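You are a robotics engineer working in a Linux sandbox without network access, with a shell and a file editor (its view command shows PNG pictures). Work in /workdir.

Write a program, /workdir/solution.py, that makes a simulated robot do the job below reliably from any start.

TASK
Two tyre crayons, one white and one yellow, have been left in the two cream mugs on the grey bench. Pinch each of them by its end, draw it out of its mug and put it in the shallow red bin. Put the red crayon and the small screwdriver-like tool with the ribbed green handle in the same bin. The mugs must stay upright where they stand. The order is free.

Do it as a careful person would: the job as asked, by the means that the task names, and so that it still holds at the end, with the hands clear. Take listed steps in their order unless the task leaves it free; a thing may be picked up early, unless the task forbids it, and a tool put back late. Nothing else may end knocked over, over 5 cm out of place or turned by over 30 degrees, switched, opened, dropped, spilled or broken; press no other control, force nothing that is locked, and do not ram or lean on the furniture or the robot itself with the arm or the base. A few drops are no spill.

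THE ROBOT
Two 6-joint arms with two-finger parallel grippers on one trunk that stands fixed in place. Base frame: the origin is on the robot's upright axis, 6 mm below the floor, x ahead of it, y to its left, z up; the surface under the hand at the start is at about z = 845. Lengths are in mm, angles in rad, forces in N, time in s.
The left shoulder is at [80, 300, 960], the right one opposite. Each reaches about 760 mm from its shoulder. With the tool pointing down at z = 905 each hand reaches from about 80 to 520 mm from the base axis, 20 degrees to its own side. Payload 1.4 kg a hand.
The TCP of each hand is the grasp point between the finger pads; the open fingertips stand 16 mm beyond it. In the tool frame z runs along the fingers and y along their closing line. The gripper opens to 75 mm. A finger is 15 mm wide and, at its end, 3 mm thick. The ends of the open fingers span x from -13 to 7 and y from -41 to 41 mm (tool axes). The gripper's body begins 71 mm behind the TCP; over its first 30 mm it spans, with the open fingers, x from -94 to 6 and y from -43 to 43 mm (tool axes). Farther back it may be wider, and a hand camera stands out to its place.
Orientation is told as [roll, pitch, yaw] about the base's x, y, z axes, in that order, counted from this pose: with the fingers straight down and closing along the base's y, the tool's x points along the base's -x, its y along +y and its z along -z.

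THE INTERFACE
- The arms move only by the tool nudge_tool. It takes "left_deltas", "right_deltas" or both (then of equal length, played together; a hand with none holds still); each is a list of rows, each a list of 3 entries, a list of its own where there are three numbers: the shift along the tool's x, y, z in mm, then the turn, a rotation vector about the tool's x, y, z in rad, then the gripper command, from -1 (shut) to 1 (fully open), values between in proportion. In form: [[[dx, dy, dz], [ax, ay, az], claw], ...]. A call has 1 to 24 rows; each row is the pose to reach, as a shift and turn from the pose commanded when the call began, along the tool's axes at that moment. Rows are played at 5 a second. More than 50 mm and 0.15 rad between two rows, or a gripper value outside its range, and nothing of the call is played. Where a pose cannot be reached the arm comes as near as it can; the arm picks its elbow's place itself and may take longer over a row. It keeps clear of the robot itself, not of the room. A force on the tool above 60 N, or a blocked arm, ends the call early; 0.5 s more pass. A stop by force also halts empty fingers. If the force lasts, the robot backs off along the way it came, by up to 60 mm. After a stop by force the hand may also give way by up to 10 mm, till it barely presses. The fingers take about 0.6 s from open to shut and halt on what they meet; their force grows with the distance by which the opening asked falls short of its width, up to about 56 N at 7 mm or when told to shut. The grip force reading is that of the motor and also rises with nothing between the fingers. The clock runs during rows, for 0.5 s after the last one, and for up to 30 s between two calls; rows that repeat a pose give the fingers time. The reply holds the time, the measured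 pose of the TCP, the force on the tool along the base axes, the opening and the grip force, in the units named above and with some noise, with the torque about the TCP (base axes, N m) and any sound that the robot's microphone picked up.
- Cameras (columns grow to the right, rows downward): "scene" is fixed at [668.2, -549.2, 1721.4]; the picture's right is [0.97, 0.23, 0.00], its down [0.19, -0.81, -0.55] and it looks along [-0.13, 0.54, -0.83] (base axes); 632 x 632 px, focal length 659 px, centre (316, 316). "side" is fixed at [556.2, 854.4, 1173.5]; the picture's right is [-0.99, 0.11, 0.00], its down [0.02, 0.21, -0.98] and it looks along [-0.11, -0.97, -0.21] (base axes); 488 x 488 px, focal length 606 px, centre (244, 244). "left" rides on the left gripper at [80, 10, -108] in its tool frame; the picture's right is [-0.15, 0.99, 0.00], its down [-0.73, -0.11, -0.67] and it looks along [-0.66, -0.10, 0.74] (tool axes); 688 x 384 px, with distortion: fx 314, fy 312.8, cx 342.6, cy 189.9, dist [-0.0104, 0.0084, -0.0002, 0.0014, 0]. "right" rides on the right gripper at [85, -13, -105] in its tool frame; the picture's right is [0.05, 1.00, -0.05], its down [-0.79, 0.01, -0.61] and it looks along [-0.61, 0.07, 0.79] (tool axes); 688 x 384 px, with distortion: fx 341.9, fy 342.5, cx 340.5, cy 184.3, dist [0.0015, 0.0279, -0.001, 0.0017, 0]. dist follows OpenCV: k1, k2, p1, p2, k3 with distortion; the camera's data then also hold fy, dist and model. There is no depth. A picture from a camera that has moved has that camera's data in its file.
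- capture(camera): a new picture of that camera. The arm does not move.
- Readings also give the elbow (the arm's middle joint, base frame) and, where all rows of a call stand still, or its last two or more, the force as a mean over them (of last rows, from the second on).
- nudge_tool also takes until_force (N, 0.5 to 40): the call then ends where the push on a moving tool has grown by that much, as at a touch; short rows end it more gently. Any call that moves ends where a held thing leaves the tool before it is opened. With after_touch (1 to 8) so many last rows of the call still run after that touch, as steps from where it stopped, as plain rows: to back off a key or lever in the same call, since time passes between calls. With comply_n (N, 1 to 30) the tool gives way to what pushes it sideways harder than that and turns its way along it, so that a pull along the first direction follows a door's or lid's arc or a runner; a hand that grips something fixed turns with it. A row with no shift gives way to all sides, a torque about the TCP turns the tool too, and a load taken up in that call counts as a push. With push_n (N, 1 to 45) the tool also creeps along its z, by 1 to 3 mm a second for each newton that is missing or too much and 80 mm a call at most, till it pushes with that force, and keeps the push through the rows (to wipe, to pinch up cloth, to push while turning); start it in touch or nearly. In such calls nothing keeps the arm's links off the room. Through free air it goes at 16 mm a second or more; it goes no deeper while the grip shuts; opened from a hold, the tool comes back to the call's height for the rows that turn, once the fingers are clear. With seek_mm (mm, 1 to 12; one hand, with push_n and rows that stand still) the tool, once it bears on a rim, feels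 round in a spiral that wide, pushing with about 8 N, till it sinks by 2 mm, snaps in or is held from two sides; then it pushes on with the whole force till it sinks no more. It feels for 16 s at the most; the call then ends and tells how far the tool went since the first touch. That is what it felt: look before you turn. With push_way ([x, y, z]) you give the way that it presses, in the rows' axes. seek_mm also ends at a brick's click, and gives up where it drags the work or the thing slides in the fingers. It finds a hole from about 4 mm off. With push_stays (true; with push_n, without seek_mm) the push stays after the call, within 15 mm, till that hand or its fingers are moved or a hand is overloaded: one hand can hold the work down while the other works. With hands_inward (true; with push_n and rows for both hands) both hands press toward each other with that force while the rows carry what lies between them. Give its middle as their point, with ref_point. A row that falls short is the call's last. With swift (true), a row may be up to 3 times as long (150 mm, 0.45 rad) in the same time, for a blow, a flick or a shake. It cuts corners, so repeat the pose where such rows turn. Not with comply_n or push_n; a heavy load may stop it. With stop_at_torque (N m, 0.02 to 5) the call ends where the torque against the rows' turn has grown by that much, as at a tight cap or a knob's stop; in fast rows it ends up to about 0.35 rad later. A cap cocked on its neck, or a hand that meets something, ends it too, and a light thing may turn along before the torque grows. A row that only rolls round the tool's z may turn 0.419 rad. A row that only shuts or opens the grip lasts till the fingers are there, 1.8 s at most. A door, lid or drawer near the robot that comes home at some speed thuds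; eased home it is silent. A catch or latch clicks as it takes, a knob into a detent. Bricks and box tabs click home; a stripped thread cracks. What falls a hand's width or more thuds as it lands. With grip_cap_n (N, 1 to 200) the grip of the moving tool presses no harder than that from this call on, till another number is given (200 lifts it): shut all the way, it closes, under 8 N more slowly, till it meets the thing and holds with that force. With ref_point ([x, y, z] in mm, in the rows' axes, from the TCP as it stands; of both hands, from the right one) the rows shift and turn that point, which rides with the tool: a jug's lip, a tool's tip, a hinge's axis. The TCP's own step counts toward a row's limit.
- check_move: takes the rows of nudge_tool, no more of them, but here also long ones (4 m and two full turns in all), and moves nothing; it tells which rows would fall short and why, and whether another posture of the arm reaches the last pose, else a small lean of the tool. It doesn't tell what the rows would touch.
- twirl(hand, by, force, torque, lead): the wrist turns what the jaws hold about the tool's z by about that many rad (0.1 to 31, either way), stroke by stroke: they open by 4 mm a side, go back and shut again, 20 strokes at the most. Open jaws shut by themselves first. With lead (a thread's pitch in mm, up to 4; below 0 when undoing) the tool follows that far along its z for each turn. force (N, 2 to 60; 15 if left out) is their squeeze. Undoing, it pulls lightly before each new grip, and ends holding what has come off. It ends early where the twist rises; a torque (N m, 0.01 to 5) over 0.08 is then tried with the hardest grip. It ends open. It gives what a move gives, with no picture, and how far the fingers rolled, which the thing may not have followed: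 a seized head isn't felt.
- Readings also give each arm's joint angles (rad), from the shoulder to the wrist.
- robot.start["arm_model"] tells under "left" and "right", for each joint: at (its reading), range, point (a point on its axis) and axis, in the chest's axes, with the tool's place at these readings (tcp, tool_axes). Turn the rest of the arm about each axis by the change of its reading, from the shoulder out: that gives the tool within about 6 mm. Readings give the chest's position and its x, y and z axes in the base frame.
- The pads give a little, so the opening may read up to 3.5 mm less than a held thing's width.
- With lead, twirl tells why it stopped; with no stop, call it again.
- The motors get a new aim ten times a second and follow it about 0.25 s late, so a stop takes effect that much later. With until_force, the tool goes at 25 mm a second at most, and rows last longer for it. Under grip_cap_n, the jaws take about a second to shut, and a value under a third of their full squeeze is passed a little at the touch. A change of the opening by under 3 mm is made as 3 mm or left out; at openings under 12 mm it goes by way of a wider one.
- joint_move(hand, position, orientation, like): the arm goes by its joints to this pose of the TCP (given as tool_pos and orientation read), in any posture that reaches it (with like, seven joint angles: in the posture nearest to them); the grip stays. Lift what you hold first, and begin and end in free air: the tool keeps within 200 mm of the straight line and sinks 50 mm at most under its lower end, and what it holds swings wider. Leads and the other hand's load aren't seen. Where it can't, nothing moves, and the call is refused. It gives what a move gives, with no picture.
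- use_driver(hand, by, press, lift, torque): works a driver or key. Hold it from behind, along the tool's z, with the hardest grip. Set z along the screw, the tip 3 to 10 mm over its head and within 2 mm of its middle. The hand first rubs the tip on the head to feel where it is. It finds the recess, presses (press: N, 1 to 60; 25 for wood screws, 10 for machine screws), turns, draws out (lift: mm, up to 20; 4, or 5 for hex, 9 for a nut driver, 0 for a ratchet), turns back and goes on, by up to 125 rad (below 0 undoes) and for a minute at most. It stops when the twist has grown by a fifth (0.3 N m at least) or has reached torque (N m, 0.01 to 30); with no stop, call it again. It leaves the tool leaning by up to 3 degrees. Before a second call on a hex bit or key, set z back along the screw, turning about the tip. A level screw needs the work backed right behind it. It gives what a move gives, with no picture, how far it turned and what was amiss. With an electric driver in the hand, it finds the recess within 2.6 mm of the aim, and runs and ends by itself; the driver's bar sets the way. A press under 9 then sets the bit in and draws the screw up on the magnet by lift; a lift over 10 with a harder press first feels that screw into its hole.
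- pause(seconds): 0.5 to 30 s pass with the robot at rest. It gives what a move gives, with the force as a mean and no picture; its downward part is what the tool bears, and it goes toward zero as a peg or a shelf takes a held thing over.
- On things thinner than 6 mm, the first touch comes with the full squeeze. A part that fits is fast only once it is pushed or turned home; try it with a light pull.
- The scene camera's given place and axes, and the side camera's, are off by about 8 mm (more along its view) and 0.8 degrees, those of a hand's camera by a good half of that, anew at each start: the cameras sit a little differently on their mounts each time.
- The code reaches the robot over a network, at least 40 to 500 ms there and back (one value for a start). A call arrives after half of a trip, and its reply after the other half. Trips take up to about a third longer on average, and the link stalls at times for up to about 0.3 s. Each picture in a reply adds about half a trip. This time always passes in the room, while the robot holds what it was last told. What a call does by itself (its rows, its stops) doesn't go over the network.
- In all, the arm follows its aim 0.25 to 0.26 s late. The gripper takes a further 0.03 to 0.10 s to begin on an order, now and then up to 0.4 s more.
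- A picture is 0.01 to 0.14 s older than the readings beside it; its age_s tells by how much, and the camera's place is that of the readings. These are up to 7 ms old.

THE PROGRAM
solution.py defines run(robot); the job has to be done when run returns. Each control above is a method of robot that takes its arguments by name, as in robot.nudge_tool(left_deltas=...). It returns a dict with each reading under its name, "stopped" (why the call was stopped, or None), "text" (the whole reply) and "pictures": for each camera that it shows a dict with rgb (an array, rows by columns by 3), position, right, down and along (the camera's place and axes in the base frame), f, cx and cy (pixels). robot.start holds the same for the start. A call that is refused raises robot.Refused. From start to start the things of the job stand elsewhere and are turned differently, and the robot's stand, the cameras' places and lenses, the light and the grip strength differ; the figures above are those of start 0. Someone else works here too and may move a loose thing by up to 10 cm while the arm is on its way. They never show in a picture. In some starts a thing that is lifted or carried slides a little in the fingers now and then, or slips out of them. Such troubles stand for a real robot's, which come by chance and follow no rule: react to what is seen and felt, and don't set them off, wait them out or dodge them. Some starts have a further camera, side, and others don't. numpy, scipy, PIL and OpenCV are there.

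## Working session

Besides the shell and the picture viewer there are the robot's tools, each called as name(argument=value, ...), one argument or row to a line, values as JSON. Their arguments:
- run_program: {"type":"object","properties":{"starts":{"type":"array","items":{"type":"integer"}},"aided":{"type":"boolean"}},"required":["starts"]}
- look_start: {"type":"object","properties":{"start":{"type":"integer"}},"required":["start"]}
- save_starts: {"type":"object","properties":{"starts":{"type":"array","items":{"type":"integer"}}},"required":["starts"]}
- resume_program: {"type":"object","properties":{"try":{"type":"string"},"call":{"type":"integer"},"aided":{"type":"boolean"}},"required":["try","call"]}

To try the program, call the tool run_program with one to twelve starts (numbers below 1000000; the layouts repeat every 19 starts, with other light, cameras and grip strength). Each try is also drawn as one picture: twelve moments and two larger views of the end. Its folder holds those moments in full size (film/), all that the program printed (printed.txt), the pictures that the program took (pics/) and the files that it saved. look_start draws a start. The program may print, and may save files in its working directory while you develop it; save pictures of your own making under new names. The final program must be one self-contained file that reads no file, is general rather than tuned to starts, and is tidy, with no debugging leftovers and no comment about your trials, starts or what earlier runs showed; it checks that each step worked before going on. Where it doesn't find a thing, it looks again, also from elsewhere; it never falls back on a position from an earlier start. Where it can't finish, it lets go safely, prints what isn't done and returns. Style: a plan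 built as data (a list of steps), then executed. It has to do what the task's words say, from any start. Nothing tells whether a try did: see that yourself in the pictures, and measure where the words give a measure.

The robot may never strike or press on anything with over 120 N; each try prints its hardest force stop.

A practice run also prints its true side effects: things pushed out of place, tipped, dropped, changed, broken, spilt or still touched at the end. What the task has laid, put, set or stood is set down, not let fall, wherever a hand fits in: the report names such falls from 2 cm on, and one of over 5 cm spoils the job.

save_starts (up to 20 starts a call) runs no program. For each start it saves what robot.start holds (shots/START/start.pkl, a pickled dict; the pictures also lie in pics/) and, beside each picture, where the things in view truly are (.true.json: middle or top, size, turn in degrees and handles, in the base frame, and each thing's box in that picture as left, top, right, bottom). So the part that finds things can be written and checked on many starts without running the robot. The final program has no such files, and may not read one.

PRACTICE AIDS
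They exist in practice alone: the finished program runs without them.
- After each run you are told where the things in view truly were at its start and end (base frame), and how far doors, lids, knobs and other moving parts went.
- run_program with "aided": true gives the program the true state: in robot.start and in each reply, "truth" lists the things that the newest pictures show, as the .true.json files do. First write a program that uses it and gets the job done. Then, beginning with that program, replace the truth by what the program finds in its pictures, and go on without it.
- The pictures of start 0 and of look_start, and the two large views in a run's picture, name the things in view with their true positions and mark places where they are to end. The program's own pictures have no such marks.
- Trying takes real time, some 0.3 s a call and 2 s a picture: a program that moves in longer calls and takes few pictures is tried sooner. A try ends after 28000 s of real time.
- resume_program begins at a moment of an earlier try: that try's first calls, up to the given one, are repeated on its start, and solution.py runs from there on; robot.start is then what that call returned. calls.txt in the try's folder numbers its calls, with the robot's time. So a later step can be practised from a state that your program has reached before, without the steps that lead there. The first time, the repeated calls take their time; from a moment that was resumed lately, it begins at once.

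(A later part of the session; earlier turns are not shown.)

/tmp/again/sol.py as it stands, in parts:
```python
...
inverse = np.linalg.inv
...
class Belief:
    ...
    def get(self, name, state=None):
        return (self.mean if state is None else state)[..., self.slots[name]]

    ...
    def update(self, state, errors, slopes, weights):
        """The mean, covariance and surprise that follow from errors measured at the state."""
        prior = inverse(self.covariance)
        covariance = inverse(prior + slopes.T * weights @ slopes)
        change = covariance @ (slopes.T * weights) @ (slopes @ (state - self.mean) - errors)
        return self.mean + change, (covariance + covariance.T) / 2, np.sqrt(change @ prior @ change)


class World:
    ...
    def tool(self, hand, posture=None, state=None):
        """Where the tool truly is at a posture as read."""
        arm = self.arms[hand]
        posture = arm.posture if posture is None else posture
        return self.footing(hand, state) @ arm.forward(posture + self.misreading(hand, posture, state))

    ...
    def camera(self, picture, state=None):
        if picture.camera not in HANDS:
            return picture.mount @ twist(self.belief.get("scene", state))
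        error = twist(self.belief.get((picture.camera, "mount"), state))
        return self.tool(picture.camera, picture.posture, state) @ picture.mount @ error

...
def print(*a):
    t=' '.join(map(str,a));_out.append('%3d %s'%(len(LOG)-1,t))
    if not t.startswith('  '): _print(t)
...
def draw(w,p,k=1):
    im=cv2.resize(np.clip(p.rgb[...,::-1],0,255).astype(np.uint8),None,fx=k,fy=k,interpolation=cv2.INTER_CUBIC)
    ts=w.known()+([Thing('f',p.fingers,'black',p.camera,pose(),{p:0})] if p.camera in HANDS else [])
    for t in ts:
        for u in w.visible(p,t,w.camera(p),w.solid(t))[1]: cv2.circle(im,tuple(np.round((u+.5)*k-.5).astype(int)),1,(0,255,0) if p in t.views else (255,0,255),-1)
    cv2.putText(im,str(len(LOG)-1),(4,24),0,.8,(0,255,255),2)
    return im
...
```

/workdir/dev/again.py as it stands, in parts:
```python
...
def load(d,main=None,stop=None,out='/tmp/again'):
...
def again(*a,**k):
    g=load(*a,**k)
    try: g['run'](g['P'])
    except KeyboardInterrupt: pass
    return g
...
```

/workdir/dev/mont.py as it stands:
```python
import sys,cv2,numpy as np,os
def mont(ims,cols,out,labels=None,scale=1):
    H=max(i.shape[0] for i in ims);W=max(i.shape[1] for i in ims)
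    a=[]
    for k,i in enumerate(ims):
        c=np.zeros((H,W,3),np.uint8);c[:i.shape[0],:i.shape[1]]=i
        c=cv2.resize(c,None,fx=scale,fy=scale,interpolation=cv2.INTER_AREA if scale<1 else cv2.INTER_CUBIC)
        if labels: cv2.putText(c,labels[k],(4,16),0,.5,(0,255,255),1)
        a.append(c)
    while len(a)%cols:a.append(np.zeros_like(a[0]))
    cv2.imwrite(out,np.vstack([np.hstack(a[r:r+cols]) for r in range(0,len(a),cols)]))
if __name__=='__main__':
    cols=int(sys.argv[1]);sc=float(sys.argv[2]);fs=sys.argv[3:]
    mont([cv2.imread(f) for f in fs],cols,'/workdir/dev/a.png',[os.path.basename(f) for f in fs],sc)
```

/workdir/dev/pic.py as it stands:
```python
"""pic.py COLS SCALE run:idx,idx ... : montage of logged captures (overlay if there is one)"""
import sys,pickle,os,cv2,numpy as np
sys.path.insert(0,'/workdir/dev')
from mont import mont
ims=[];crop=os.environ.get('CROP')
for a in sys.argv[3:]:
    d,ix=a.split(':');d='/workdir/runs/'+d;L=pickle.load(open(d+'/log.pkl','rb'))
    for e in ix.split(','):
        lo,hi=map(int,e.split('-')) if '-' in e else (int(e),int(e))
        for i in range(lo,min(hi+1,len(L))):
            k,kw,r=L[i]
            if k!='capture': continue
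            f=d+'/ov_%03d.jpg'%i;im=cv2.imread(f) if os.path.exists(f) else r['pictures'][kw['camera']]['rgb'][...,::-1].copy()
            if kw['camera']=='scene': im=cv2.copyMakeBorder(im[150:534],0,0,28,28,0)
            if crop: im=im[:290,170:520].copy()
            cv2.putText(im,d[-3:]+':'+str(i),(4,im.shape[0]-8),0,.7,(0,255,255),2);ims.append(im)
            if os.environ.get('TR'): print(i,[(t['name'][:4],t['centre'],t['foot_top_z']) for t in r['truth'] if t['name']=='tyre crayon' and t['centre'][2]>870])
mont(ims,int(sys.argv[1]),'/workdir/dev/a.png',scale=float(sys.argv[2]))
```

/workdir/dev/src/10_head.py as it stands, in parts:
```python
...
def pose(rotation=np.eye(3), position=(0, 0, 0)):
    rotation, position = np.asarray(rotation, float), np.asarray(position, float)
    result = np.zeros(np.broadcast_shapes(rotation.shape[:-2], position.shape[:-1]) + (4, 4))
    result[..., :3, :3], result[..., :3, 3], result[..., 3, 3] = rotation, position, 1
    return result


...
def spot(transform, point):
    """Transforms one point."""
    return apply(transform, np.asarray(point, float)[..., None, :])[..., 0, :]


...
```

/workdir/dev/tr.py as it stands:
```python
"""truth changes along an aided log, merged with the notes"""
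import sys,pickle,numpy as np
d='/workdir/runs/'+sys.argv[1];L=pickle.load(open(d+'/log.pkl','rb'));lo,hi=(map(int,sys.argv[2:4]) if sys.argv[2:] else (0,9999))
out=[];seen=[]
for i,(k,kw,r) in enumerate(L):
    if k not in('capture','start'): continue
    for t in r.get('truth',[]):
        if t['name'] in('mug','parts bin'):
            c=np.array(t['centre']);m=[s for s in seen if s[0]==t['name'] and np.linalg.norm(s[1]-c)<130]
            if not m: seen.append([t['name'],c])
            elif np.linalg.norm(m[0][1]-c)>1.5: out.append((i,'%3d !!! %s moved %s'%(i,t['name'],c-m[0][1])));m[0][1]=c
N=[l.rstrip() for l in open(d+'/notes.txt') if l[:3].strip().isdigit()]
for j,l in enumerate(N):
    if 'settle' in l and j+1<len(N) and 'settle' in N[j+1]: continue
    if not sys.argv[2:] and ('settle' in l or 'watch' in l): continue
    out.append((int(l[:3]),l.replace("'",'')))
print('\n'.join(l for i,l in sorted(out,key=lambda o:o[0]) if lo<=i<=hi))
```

View /workdir/dev/a.png

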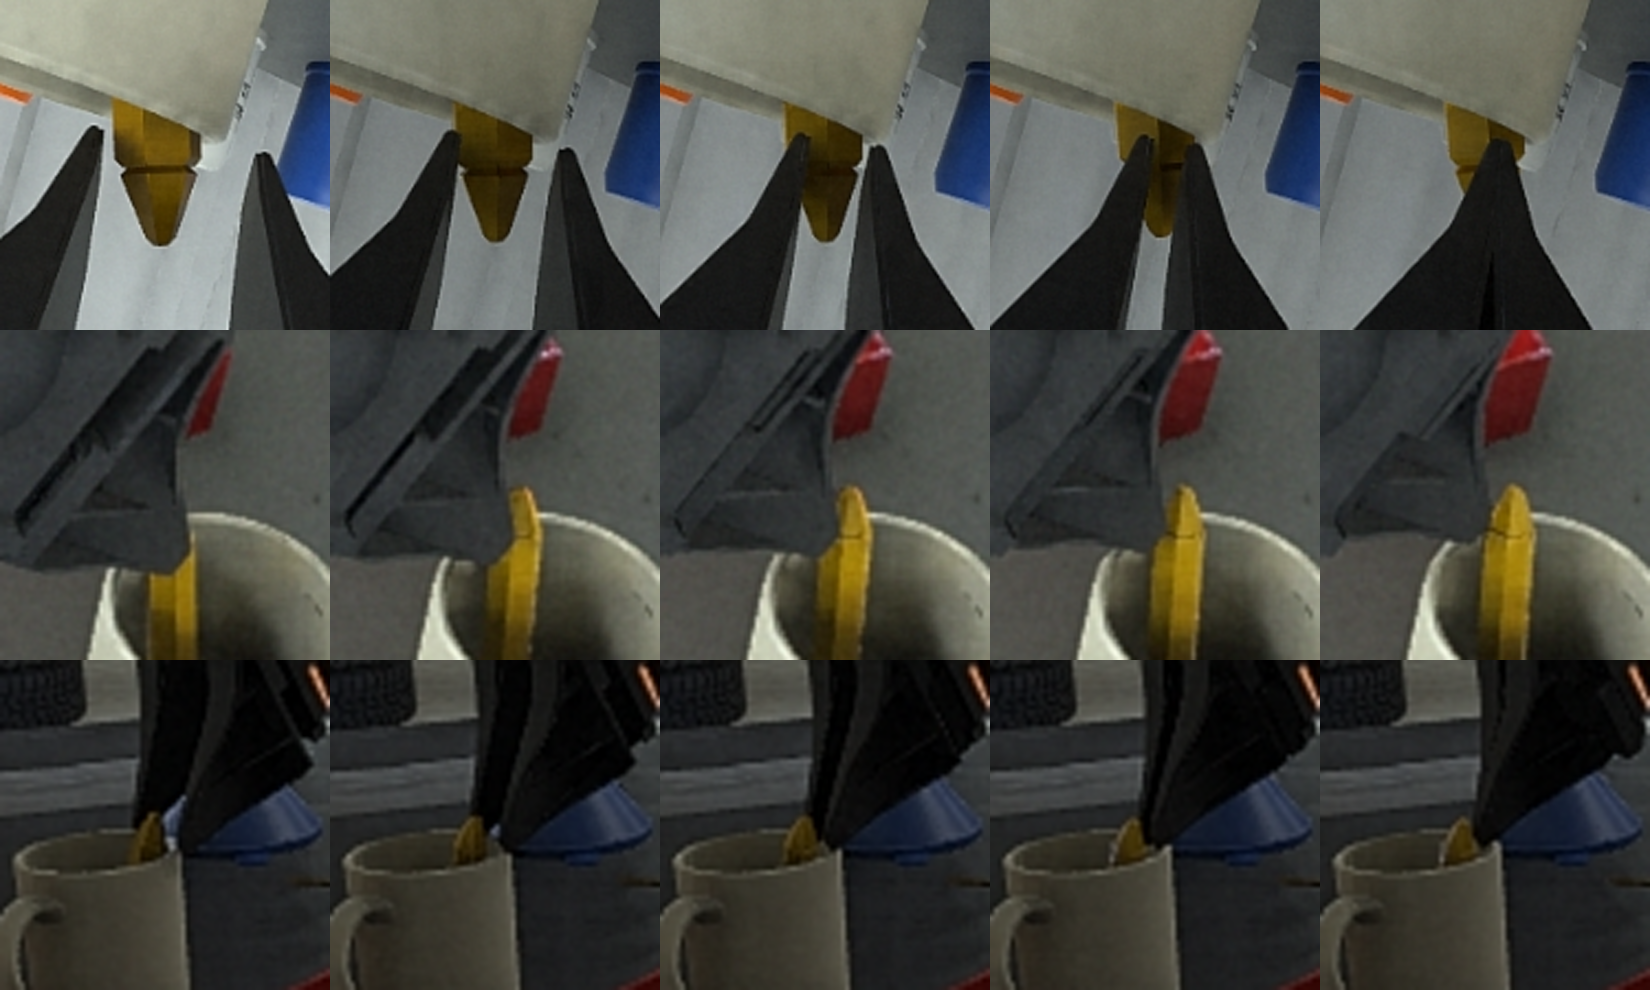

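```bash
cd /workdir && cat > /tmp/v.py <<'EOF'
import sys;sys.path.insert(0,'/workdir/dev')
from again import *
import numpy as np
g=again('014_start27',stop=108)
globals().update({k:v for k,v in g.items() if not k.startswith('__') and k!='print'})
np.set_printoptions(precision=3,suppress=True,linewidth=170)
for t in P.L[108][2]['truth']+P.L[0][2]['truth']:
    if t['name'] in('mug','tyre crayon'): print(t)
b=W.belief;sd=np.sqrt(np.diag(b.covariance))
for k,s in b.slots.items():
    print(k.name if hasattr(k,'name') else (k[0].name,k[1]) if isinstance(k,tuple) and hasattr(k[0],'name') else k,b.mean[s],sd[s])
rod=W.rods['yellow crayon'];print('rod in tool',inverse(W.tool('right'))@W.pose(rod))
print('rod mid',spot(W.pose(rod),57*X),'mug',W.pose(rod.carrier)[:3,3],W.tool('right'))
EOF
python3 /tmp/v.py
```

```text
stand_up: the end of the yellow crayon is not in the fingers
{'name': 'tyre crayon', 'centre': [474.0, 255.0, 840.0], 'size': [115.0, 15.0, 17.0], 'yaw': -128.0, 'tilt': 0, 'foot_top_z': [832.0, 849.0]}
{'name': 'tyre crayon', 'centre': [580.0, -36.0, 842.0], 'size': [115.0, 15.0, 17.0], 'yaw': 94.0, 'tilt': 30, 'foot_top_z': [831.0, 853.0]}
{'name': 'tyre crayon', 'centre': [669.0, -196.0, 896.0], 'size': [115.0, 15.0, 17.0], 'yaw': 134.0, 'tilt': 75, 'foot_top_z': [838.0, 954.0]}
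{'name': 'mug', 'centre': [644.0, 213.0, 879.0], 'size': [116.0, 78.0, 95.0], 'yaw': 24.0, 'tilt': 0, 'foot_top_z': [832.0, 927.0], 'handles': [[693.0, 235.0, 887.0]]}
{'name': 'mug', 'centre': [697.0, -190.0, 879.0], 'size': [116.0, 78.0, 95.0], 'yaw': 45.0, 'tilt': 0, 'foot_top_z': [832.0, 927.0], 'handles': [[734.0, -152.0, 887.0]]}
{'name': 'tyre crayon', 'centre': [474.0, 255.0, 840.0], 'size': [115.0, 15.0, 17.0], 'yaw': -128.0, 'tilt': 0, 'foot_top_z': [832.0, 849.0]}
{'name': 'tyre crayon', 'centre': [616.0, 194.0, 895.0], 'size': [115.0, 15.0, 17.0], 'yaw': -96.0, 'tilt': 72, 'foot_top_z': [837.0, 953.0]}
{'name': 'tyre crayon', 'centre': [669.0, -196.0, 896.0], 'size': [115.0, 15.0, 17.0], 'yaw': 134.0, 'tilt': 75, 'foot_top_z': [838.0, 954.0]}
{'name': 'mug', 'centre': [639.0, 215.0, 879.0], 'size': [116.0, 78.0, 95.0], 'yaw': 23.0, 'tilt': 0, 'foot_top_z': [832.0, 927.0], 'handles': [[688.0, 237.0, 887.0]]}
{'name': 'mug', 'centre': [697.0, -190.0, 879.0], 'size': [116.0, 78.0, 95.0], 'yaw': 45.0, 'tilt': 0, 'foot_top_z': [832.0, 927.0], 'handles': [[734.0, -152.0, 887.0]]}
bench [-5.196] [5.459]
girth [0.] [0.]
scene [-2.207 -4.413 -3.915 -0.003 -0.     0.01 ] [3.357 4.055 4.271 0.001 0.003 0.003]
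('left', 'base') [ 4.084 -1.873 -1.61   0.003 -0.003  0.   ] [2.011 3.009 5.655 0.003 0.005 0.   ]
('left', 'joints') [ 0.008 -0.013 -0.011  0.046  0.01  -0.008] [0.005 0.007 0.007 0.005 0.003 0.003]
('left', 'play') [ 0.001 -0.    -0.    -0.001 -0.002 -0.001] [0.001 0.001 0.001 0.002 0.002 0.002]
('left', 'sag') [ 0.    -0.016  0.147 -0.095  0.     0.   ] [0.6   0.239 0.538 0.567 0.6   0.6  ]
('left', 'mount') [ 0.007 -3.427  5.479 -0.005 -0.    -0.003] [0.204 0.241 0.178 0.002 0.001 0.001]
('right', 'base') [ 6.071  1.014  0.202 -0.003 -0.006  0.   ] [2.25  3.049 5.705 0.003 0.005 0.   ]
('right', 'joints') [ 0.    -0.008  0.006  0.005  0.012 -0.057] [0.005 0.006 0.008 0.006 0.004 0.006]
('right', 'play') [-0.001 -0.001 -0.001 -0.002 -0.     0.   ] [0.001 0.001 0.001 0.002 0.002 0.002]
('right', 'sag') [ 0.    -0.368 -0.217 -0.081  0.     0.   ] [0.6   0.244 0.563 0.579 0.6   0.6  ]
('right', 'mount') [-2.558  6.621  3.087  0.004 -0.     0.003] [0.667 0.543 0.497 0.003 0.005 0.004]
red bin [-3.871  3.194 -0.438 -0.002  0.001 -0.057] [1.362 1.31  0.118 0.001 0.001 0.005]
('red bin', 'size') [-0.005] [0.001]
left mug [ 4.26   1.864 -0.009 -0.     0.     0.029] [1.449 1.451 0.049 0.    0.    0.021]
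('left mug', 'size') [0.002] [0.002]
right mug [-2.072 -1.512 -0.01  -0.     0.    -0.006] [1.762 1.479 0.05  0.    0.    0.025]
('right mug', 'size') [-0.] [0.002]
green tool [0. 0. 0. 0. 0. 0.] [3.    3.    0.05  0.001 0.001 0.038]
('green tool', 'size') [-0.001] [0.005]
red crayon [ 0.608  0.134  0.    -0.    -0.001 -0.001] [1.809 1.436 0.173 0.002 0.002 0.005]
('red crayon', 'size') [-0.011] [0.005]
yellow crayon [-0.175  0.106  1.082  0.     0.001 -0.003] [0.597 0.816 0.212 0.    0.011 0.023]
('yellow crayon', 'size') [-0.004] [0.006]
white crayon [ 2.844 -2.48  -1.831  0.    -0.015 -0.037] [1.288 0.31  0.736 0.    0.009 0.006]
('white crayon', 'size') [-0.009] [0.004]Traceback (most recent call last):
  File "/tmp/v.py", line 12, in <module>
    rod=W.rods['yellow crayon'];print('rod in tool',inverse(W.tool('right'))@W.pose(rod))
                                                                             ~~~~~~^^^^^
  File "/tmp/again/sol.py", line 602, in pose
    placed = self.pose(item.carrier, state) @ item.base
             ~~~~~~~~~~~~~~~~~~~~~~~~~~~~~~~^~~~~~~~~~~
ValueError: matmul: Input operand 1 does not have enough dimensions (has 0, gufunc core with signature (n?,k),(k,m?)->(n?,m?) requires 1)
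```

```bash
cd /workdir && cat > dev/upto.py <<'EOF'
"""upto(run, idx): the replayed state right after the look at that call"""
import sys;sys.path.insert(0,'/workdir/dev')
from again import *
import numpy as np
np.set_printoptions(precision=3,suppress=True,linewidth=170)
def upto(d,idx,each=None):
    g=load(d);lk=g['look']
    def look(w,c):
        p=lk(w,c);g['pic']=p
        if each: each(g,p)
        if g['P'].i>=idx: raise KeyboardInterrupt
        return p
    g['look']=look
    try: g['run'](g['P'])
    except (KeyboardInterrupt,IndexError): pass
    return {k:v for k,v in g.items() if not k.startswith('__') and k!='print'}
EOF
cat > /tmp/v.py <<'EOF'
import sys;sys.path.insert(0,'/workdir/dev')
from upto import *
def each(g,p):
    W=g['W']
    if p.camera=='right': print(g['P'].i,p.fingers.width,W.belief.get(('right','mount')))
globals().update(upto('014_start27',108,each))
rod=W.rods['yellow crayon'];T=inverse(W.tool('right'))@W.pose(rod);print('rod in tool',T,spot(T,104*X))
print('rod mid',spot(W.pose(rod),57*X),W.pose(rod)[:3,0],'mug',W.pose(rod.carrier)[:3,3],W.tool('right'))
print(inverse(W.tool('right'))@W.camera(pic))
cv2.imwrite('/workdir/dev/a.png',draw(W,pic,3)[:,400:1700])
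EOF
python3 /tmp/v.py
```

```text
18 2.8 [-2.36  5.83  2.51 -0.   -0.    0.  ]
20 2.8 [-2.5   5.72  2.48 -0.    0.    0.  ]
22 2.8 [-2.51  5.87  2.5  -0.    0.    0.  ]
89 40.0 [-2.52  6.04  2.52 -0.    0.    0.  ]
97 40.0 [-2.56  6.43  2.52  0.    0.    0.  ]
99 40.0 [-2.74  6.63  2.53  0.    0.    0.  ]
101 28.0 [-2.92  6.48  2.87  0.    0.    0.  ]
103 28.0 [-2.7   6.62  3.06  0.    0.    0.  ]
108 28.0 [-2.56  6.62  3.09  0.   -0.    0.  ]
rod in tool [[ -0.76   0.56  -0.34  74.61]
 [  0.19  -0.31  -0.93 -22.09]
 [ -0.63  -0.77   0.13  75.25]
 [  0.     0.     0.     1.  ]] [-4.03 -2.28 10.13]
rod mid [ 667.81 -197.47  895.46] [-0.29  0.21  0.94] mug [ 680.18 -205.97  832.2 ] [[  -0.37   -0.59    0.72  644.17]
 [  -0.43    0.79    0.43 -192.04]
 [  -0.83   -0.15   -0.54  941.24]
 [   0.      0.      0.      1.  ]]
[[   0.16   -0.75   -0.64   77.27]
 [   0.99    0.14    0.08   -3.7 ]
 [   0.03   -0.65    0.76 -104.87]
 [   0.      0.      0.      1.  ]]
```

View /workdir/dev/a.png

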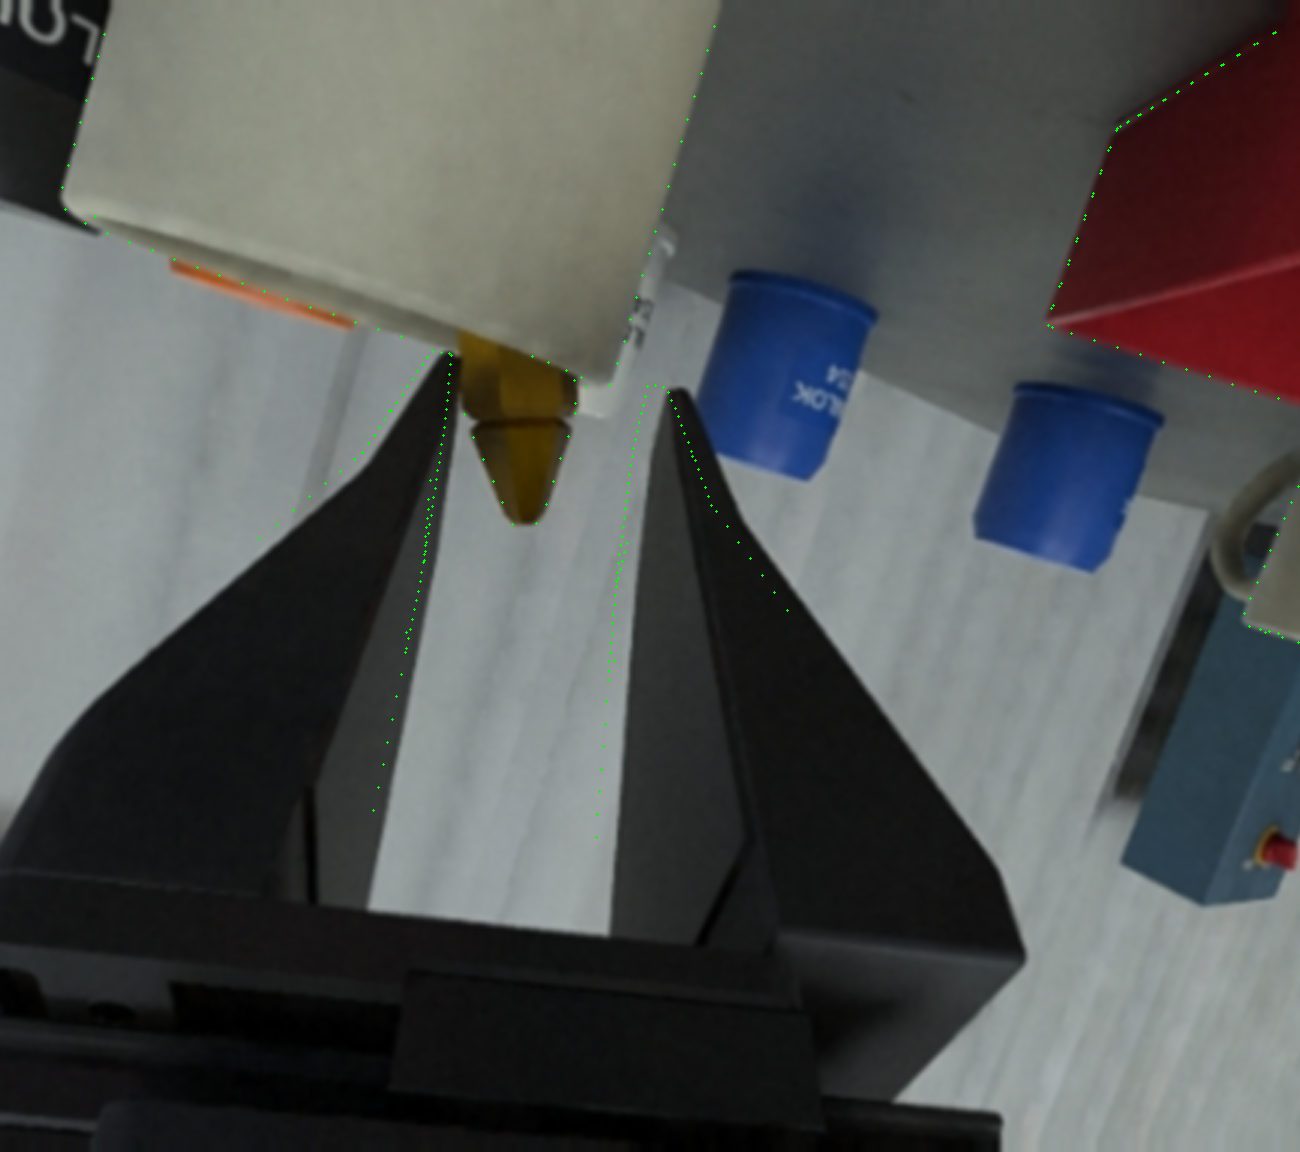

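```bash
cd /workdir && cat > /tmp/v.py <<'EOF'
import sys;sys.path.insert(0,'/workdir/dev')
from again import *
from mont import mont
import numpy as np,cv2,glob
np.set_printoptions(precision=2,suppress=True,linewidth=170)
ims=[]
for d in ('014_start27','014_start19','014_start21'):
    g=load(d,stop=24);cap=g['World'].capture
    def c(s,cam):
        p=cap(s,cam)
        if cam!='scene':
            print(d,g['P'].i,cam,p.fingers.width,np.array(s.last),s.belief.get((cam,'mount'))*[1,1,1,1e3,1e3,1e3])
            if g['P'].i<12 or g['P'].i==18: ims.append(g['draw'](s,p,1)[60:384,150:540])
        return p
    g['World'].capture=c
    try: g['run'](g['P'])
    except KeyboardInterrupt: pass
mont(ims,4,'/workdir/dev/a.png',scale=1)
EOF
python3 /tmp/v.py
```

```text
014_start27 4 left 75.2 [  0.99   1.08 143.  ] [-0.07 -2.94  5.32 -0.38  0.18 -1.56]
014_start27 8 right 75.2 [  0.76   1.7  140.  ] [-2.27  5.82  2.5  -3.45 -1.5   1.22]
014_start27 11 left 3.6 [  0.96   0.84 156.  ] [ 0.36 -3.03  5.41 -0.8  -2.35 -0.99]
014_start27 13 left 3.6 [  0.99   0.65 154.  ] [ 0.09 -3.04  5.42 -0.78 -0.6  -2.  ]
014_start27 15 left 3.6 [  0.99   0.67 157.  ] [ 0.12 -3.22  5.42 -2.53 -0.55 -1.85]
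014_start27 18 right 2.8 [  0.35   0.36 168.  ] [-2.27  5.82  2.5  -3.45 -1.5   1.22]
014_start27 20 right 2.8 [  0.56   0.26 169.  ] [-2.58  5.82  2.47 -3.25  0.63  0.64]
014_start27 22 right 2.8 [  0.37   0.38 170.  ] [-2.5   5.72  2.48 -4.02  0.07  0.32]
014_start19 4 left 75.0 [  1.     1.69 150.  ] [-2.    3.43  1.95 -3.49 -3.68 -7.89]
014_start19 8 right 75.0 [  0.99   1.36 152.  ] [ 3.06  2.55  2.63 -3.33  3.48  3.42]
014_start19 11 left 2.6 [  0.96   0.42 182.  ] [-1.88  3.29  1.99 -4.41 -4.48 -8.26]
014_start19 13 left 2.6 [  0.98   1.15 181.  ] [-1.54  3.19  1.99 -5.26 -6.49 -7.87]
014_start19 15 left 2.6 [  0.97   0.56 183.  ] [-1.49  2.92  2.06 -7.21 -6.67 -7.96]
014_start19 18 right 2.6 [  0.98   0.77 180.  ] [ 3.38  2.46  2.68 -3.85  1.71  3.93]
014_start19 20 right 2.6 [  0.95   0.66 182.  ] [ 3.15  2.35  2.72 -4.34  3.09  3.34]
014_start19 22 right 2.6 [  0.95   1.26 180.  ] [ 2.9   2.16  2.74 -5.74  4.48  2.78]
014_start21 4 left 75.0 [  0.99   1.06 136.  ] [-1.65  3.22 -3.53  0.31  0.79  1.29]
014_start21 8 right 75.0 [  0.97   1.75 125.  ] [ -0.74  -2.5  -10.96   2.03   0.56   2.16]
014_start21 11 left 3.6 [  0.98   1.62 164.  ] [-2.74  3.29 -3.59  0.02  6.47 -1.24]
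014_start21 13 left 3.6 [  0.98   0.73 164.  ] [-3.02  3.3  -3.55  0.4   8.   -1.66]
014_start21 15 left 3.6 [  0.9    1.14 167.  ] [-2.83  3.16 -3.54 -0.55  7.25 -0.86]
014_start21 18 right 2.2 [ 0.96  1.17 93.  ] [  0.16  -2.34 -11.17   2.68  -4.47   4.46]
014_start21 20 right 2.2 [ 0.93  0.73 98.  ] [  0.42  -2.36 -11.17   2.92  -5.79   5.58]
014_start21 22 right 2.2 [  0.9    0.87 100.  ] [  0.3   -2.61 -11.17   0.91  -5.39   5.31]
```

View /workdir/dev/a.png

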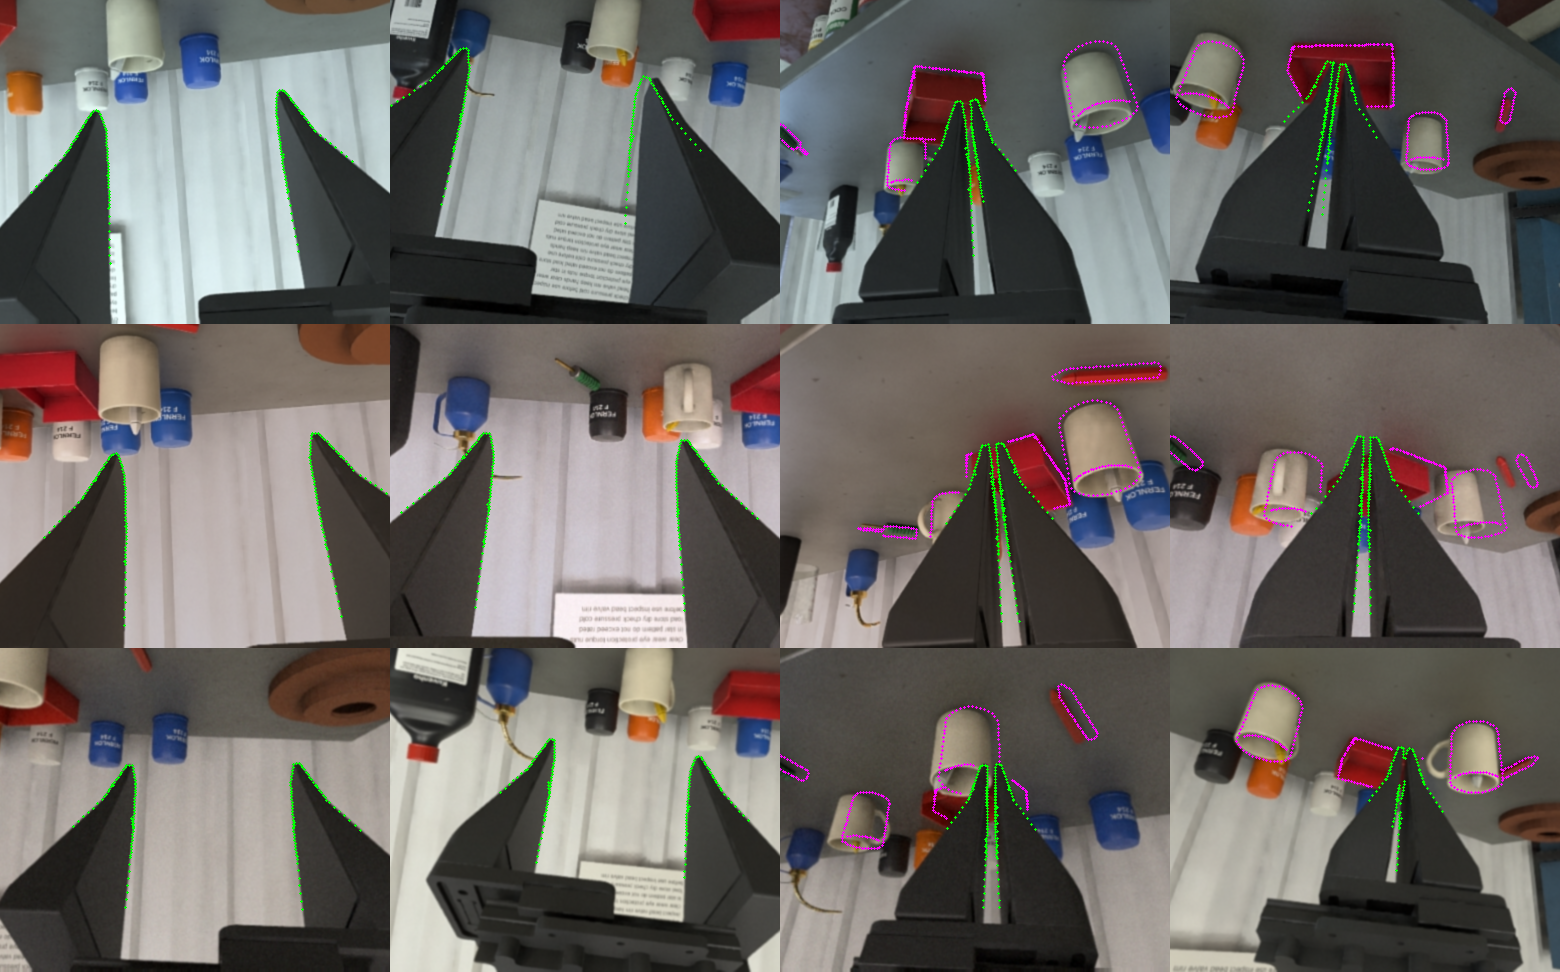

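```bash
cd /workdir && python3 dev/tr.py 014_start19; echo; python3 dev/tr.py 014_start21; python3 - <<'EOF'
import pickle,glob
for f in sorted(glob.glob('/workdir/runs/01[1-4]*/log.pkl')):
    L=pickle.load(open(f,'rb'))
    for i,(k,kw,r) in enumerate(L):
        if k=='nudge_tool' and ('out of reach' in r['text'] or r['stopped']):
            h='left' if 'left_deltas' in kw else 'right'
            print(f[14:25],i,h,r['stopped'],r[h+'_joint angles'],[l for l in r['text'].split('\n') if 'reach' in l][0][:400])
EOF
```

```text
 28    in mug white crayon merit 37 lean 0 foot r 6
 28    pinch white crayon left cost 3 cover 16 tilt 60 bank 0 [90.37 -0.11  1.05  5.37  0.    0.  ]
 37    width 16.0
 38    laying cost 33 swing 15 fall 14 [24.11 -1.98  3.95  0.65 -0.54  0.27  0.02]
 41    held 0.6666666666666666 [-0.6   0.01 -0.05  0.    0.07  0.  ] 16.0
 52    width 16.3
 53 !!! parts bin moved [ 4. -1.  0.]
 62    in bin white crayon merit 12 [30. -5. 11.]
 67    in mug yellow crayon merit 35 lean 33 foot r 27
 67    pinch yellow crayon right cost 19 cover 0 tilt 70 bank 21 [110.48   1.99   0.95   9.89   0.18   0.03]
 76    width 9.4
 77 !!! mug moved [1. 2. 0.]
 79 stand_up: the right arm cannot reach that far
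 87    in mug yellow crayon merit 37 lean 33 foot r 27
 87    pinch yellow crayon right cost 17 cover 0 tilt 70 bank 20 [110.56   1.98   0.96   9.93   0.18   0.  ]
 99    width 3.8
 99 stand_up: the end of the yellow crayon is not in the fingers
103 !!! mug moved [-6.  6.  0.]
103    rediscovered right mug in scene [683. -99. 895.]
107    in mug yellow crayon merit 46 lean 33 foot r 27
107    pinch yellow crayon right cost 18 cover 0 tilt 70 bank 20 [109.82   1.62   1.18  10.81   0.19   0.  ]
116    width 15.4
119 !!! mug moved [-5.  3.  1.]
119 stand_up: the right mug is not to be seen where it was
127    in mug yellow crayon merit 46 lean 35 foot r 28
127    pinch yellow crayon right cost 21 cover 0 tilt 70 bank 21 [111.09   1.28   1.36  11.29   0.22   0.  ]
135    width 15.4
136 !!! mug moved [-1. -3. -1.]
138 !!! mug moved [-3.  4.  2.]
138 stand_up: the right mug is not to be seen where it was
142 !!! mug moved [ 0. -1. -2.]
142    pinch green tool right cost 23 cover 9 tilt 49 bank -7 [44.76  0.13  0.73 14.71  0.    0.  ]
152 grasp: the green tool is not to be seen where it was
155    pinch green tool right cost 24 cover 8 tilt 49 bank -8 [45.28  0.13  0.73 14.95  0.    0.  ]
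162 grasp: the green tool is not to be seen where it was
165    pinch green tool right cost 24 cover 8 tilt 49 bank -8 [45.13  0.13  0.73 14.97  0.    0.  ]
174 grasp: the green tool is not to be seen where it was
177    pinch green tool right cost 24 cover 8 tilt 49 bank -8 [45.53  0.13  0.73 15.    0.    0.  ]
185 grasp: the green tool is not to be seen where it was
188    pinch red crayon left cost 10 cover 23 tilt 32 bank 0 [58.78  0.    1.02 10.82  0.    0.  ]
198    width 14.2
199    laying cost 34 swing 19 fall 13 [ 7.33 -2.05  3.94  0.61 -0.59  0.26  0.01]
201    held 0.5 [ 1.76  0.05 -6.13  0.   -0.09 -0.  ] 14.2
201 lay: the red crayon has shifted in the fingers
202    laying cost 31 swing 24 fall 11 [ 7.23 -2.03  3.94  0.61 -0.63  0.22  0.  ]
204    held 0.72 [ 4.48  0.06 -7.74  0.   -0.16 -0.  ] 14.1
204 lay: the red crayon has shifted in the fingers
205    laying cost 31 swing 25 fall 11 [ 5.29 -2.06  3.93  0.59 -0.66  0.22  0.  ]
207    held 0.68 [ 6.93  0.07 -9.23  0.   -0.24 -0.01] 14.1
207 lay: the red crayon has shifted in the fingers
208    laying cost 32 swing 27 fall 11 [ 3.43 -2.12  3.93  0.57 -0.7   0.23  0.01]
210    held 0 [ 6.95  0.07 -9.23  0.   -0.24 -0.01] 14.1
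211 lay: the red bin has moved
214 Not done: the green tool is not in the bin.
214 Not done: the red crayon is not in the bin.
214 Not done: the yellow crayon is not in the bin.

 28    in mug white crayon merit 29 lean 25 foot r 20
 28    pinch white crayon left cost 10 cover 1 tilt 57 bank 11 [107.92   2.05   0.79   8.5    0.16   0.  ]
 43    width 16.4
 49    width 16.4
 57    in mug white crayon merit 31 lean 0 foot r 15
 57    pinch white crayon left cost 6 cover 15 tilt 48 bank -0 [91.63  0.42  0.84  8.47  0.    0.  ]
 68    width 16.0
 69    laying cost 33 swing 30 fall 11 [-13.52   3.16  -0.61   0.8   -0.75   0.22   0.  ]
 71    held 0.8666666666666667 [ 1.76  0.05 -1.5  -0.   -0.02 -0.  ] 16.0
 81    width 14.8
 82 !!! parts bin moved [5. 0. 0.]
 83 lay: the left arm stopped: out of reach
 84    laying cost 33 swing 30 fall 11 [-13.72   2.92  -0.61   0.79  -0.74   0.22   0.  ]
 85 lay: the white crayon is not in the fingers
 88 !!! parts bin moved [-9.  0.  0.]
 92    in mug white crayon merit 12 lean 35 foot r 28
100    in mug white crayon merit 12 lean 32 foot r 27
105    pinch white crayon right cost 4 cover 13 tilt 0 bank 0 [54.55 -0.    1.57  9.43  0.    0.  ]
110 grasp: the white crayon has moved
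118    in mug white crayon merit 11 lean 33 foot r 27
126    in mug white crayon merit 11 lean 29 foot r 24
131    pinch white crayon right cost 4 cover 13 tilt 0 bank -0 [54.38 -0.    1.57  9.43  0.    0.  ]
134 grasp: the white crayon has moved
144    in mug yellow crayon merit 39 lean 19 foot r 18
144    pinch yellow crayon right cost 5 cover 3 tilt 56 bank -9 [104.79  -2.18   0.78   8.4   -0.12   0.  ]
154    width 13.0
159    width 13.0
169    in mug yellow crayon merit 39 lean 30 foot r 20
169    pinch yellow crayon right cost 16 cover 0 tilt 40 bank -12 [109.77  -1.04   0.93   9.77  -0.24   0.  ]
185    width 12.4
191    width 11.0
201    in mug yellow crayon merit 40 lean 0 foot r 8
201    pinch yellow crayon right cost 3 cover 16 tilt 61 bank 0 [90.32 -0.35  1.06  4.96  0.    0.  ]
215    width 15.6
216    laying cost 29 swing 25 fall 12 [ -4.42 -23.58  -0.04   0.56  -0.67   0.24   0.  ]
220    held 0.7666666666666667 [ 0.87  0.07 -2.18  0.    0.01  0.  ] 15.6
235    width 14.8
248    in bin yellow crayon merit 22 [ -4. -31.  11.]
250    pinch green tool right cost 0 cover 15 tilt 0 bank -0 [37.4  -0.    1.57  7.83  0.    0.  ]
258    width 21.2
259    laying cost 20 swing 0 fall 11 [ 8.41 23.51  0.28  0.76  0.25  0.27  0.58]
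263    held 0.7457627118644068 [ 4.48 -0.02  0.5   0.    0.    0.  ] 21.2
280    in bin green tool merit 17 [21. -7. 14.]
282    pinch red crayon left cost 5 cover 13 tilt 2 bank 0 [55.63 -0.    1.53  9.84  0.    0.  ]
289    width 15.8
290    laying cost 24 swing 0 fall 11 [-14.09  -5.14   2.59  -0.64   0.12   0.29   6.41]
293 !!! parts bin moved [ 17. -51.   0.]
293    held 0.6 [ 1.5  -0.02 -0.18 -0.    0.01  0.  ] 15.8
294    rediscovered red bin in left [683. -76. 850.]
294 lay: the red bin has moved
295    laying cost 36 swing 0 fall 16 [-7.84 -5.72  2.6  -0.87  0.13  0.17 10.53]
297 !!! parts bin moved [ 22. -28.   0.]
297    held 0.75 [ 0.65 -0.01  0.91 -0.    0.01 -0.  ] 15.8
298 lay: the red bin has moved
299    laying cost 201 swing 31 fall 16 [ 6.9  -8.3  -0.17 -0.86  0.58  0.05 14.45]
299 lay: the left hand cannot lay the red crayon in the bin
300    laying cost 201 swing 31 fall 16 [ 6.9  -8.3  -0.17 -0.86  0.58  0.05 14.45]
300 lay: the left hand cannot lay the red crayon in the bin
302 Not done: the red crayon is not in the bin.
302 Not done: the white crayon is not in the bin.
014_start21 83 left None [0.604, 1.169, 0.0, 0.698, 0.428, 1.691, -1.351] left hand out of reach, approached as far as the arm can: row 1 (row 1: the arm is stretched; short by 0.0 mm and 0.052 rad)
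```

```bash
cd /workdir && python3 - <<'EOF'
import pickle,numpy as np
L=pickle.load(open('/workdir/runs/014_start21/log.pkl','rb'))
for i in list(range(78,90))+list(range(289,299)):
    k,kw,r=L[i]
    if k=='capture': print(i,kw);continue
    h='left' if 'left_deltas' in kw else 'right'
    print(i,h,len(kw[h+'_deltas']),r[h+'_tool_pos'],r[h+'_joint angles'],r[h+'_force'],r[h+'_gripper_width'],np.round(kw[h+'_deltas'][-1][0]),[l for l in r['text'].split('\n') if 'sound' in l or 'reach' in l])
print(L[0][2]['arm_model']['left']['range'])
EOF
python3 dev/pic.py 2 1 014_start21:82,293,294,297
```

```text
78 left 1 [632.5, -3.0, 902.2] [0.576, 0.934, 0.0, 1.056, 0.342, 1.656, -1.37] [-0.5, 0.1, 0.7] 15.8 [ 2. -0.  0.] []
79 left 1 [634.2, -2.2, 902.1] [0.574, 0.934, 0.0, 1.065, 0.323, 1.66, -1.37] [1.9, -0.1, 1.5] 15.8 [ 1. -0.  0.] []
80 left 2 [634.5, -2.5, 901.7] [0.574, 0.934, 0.0, 1.07, 0.316, 1.66, -1.374] [1.9, -1.9, 1.8] 16.0 [-0.  0. -0.] []
81 left 12 [657.3, -37.0, 884.8] [0.606, 1.171, 0.0, 0.698, 0.431, 1.689, -1.351] [-6.4, 4.6, 1.4] 14.8 [-26.   1.  42.] []
82 {'camera': 'left'}
83 left 2 [658.5, -36.4, 886.6] [0.604, 1.169, 0.0, 0.698, 0.428, 1.691, -1.351] [0.5, 0.3, 0.0] 24.8 [0. 0. 0.] ['left hand out of reach, approached as far as the arm can: row 1 (row 1: the arm is stretched; short by 0.0 mm and 0.052 rad)']
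84 left 9 [633.5, -31.9, 920.5] [0.621, 0.998, 0.0, 0.885, 0.424, 1.702, -1.34] [0.7, -0.2, -2.3] 24.8 [ -9.  41. -60.] []
85 left 10 [627.3, 0.5, 952.1] [0.579, 0.88, 0.0, 0.958, 0.499, 1.677, -1.368] [-1.7, 0.9, 0.2] 24.8 [ 29.  -3. -20.] []
86 left 9 [606.1, 4.6, 992.1] [0.595, 0.77, 0.0, 0.991, 0.576, 1.684, -1.356] [-0.2, 0.5, -0.7] 24.8 [ -9.  15. -45.] []
87 left 24 [285.9, 301.1, 1054.0] [-0.012, -0.712, 0.0, 2.15, 0.894, 1.56, -0.009] [1.6, -1.5, 1.8] 24.8 [ 159. -232. -342.] []
88 {'camera': 'scene'}
89 left 12 [380.2, 117.5, 1030.4] [0.508, 0.316, 0.0, 1.244, 1.309, 1.539, -0.037] [-4.4, 4.6, -4.3] 39.8 [ -52. -186.   85.] []
289 left 2 [511.7, 208.0, 847.2] [0.173, 0.956, 0.0, 0.946, 1.171, 1.557, 0.243] [-5.4, 1.6, 7.8] 15.8 [0. 0. 0.] []
290 left 9 [505.5, 209.4, 896.8] [0.171, 0.852, 0.0, 0.935, 1.246, 1.555, 0.243] [6.5, -1.7, 1.2] 15.8 [  1.  -1. -84.] []
291 left 24 [630.3, 57.9, 885.4] [0.429, 0.993, 0.0, 0.853, 0.693, 1.428, -1.223] [-12.3, 6.3, -1.3] 15.8 [-113. -163.   41.] []
292 left 6 [653.7, 2.8, 905.8] [0.487, 1.04, 0.0, 0.792, 0.576, 1.398, -1.557] [-3.5, 2.1, 0.2] 15.8 [-52.  28.  12.] []
293 {'camera': 'scene'}
294 {'camera': 'left'}
295 left 9 [633.4, 9.5, 935.3] [0.492, 0.925, 0.0, 0.873, 0.634, 1.401, -1.557] [-4.8, 1.6, -2.0] 15.8 [ -8.  12. -42.] []
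296 left 8 [661.4, -61.2, 909.7] [0.621, 1.126, 0.0, 0.777, 0.26, 1.655, -1.302] [-8.8, 6.4, -0.4] 15.8 [-38.  21.  73.] []
297 {'camera': 'scene'}
298 {'camera': 'left'}
[[-2.58309, 3.01942], [-1.53589, 2.05949], [0.0, 0.0], [0.03491, 3.05433], [-1.53589, 1.53589], [0.03491, 3.10669], [-2.05949, 2.05949]]
```

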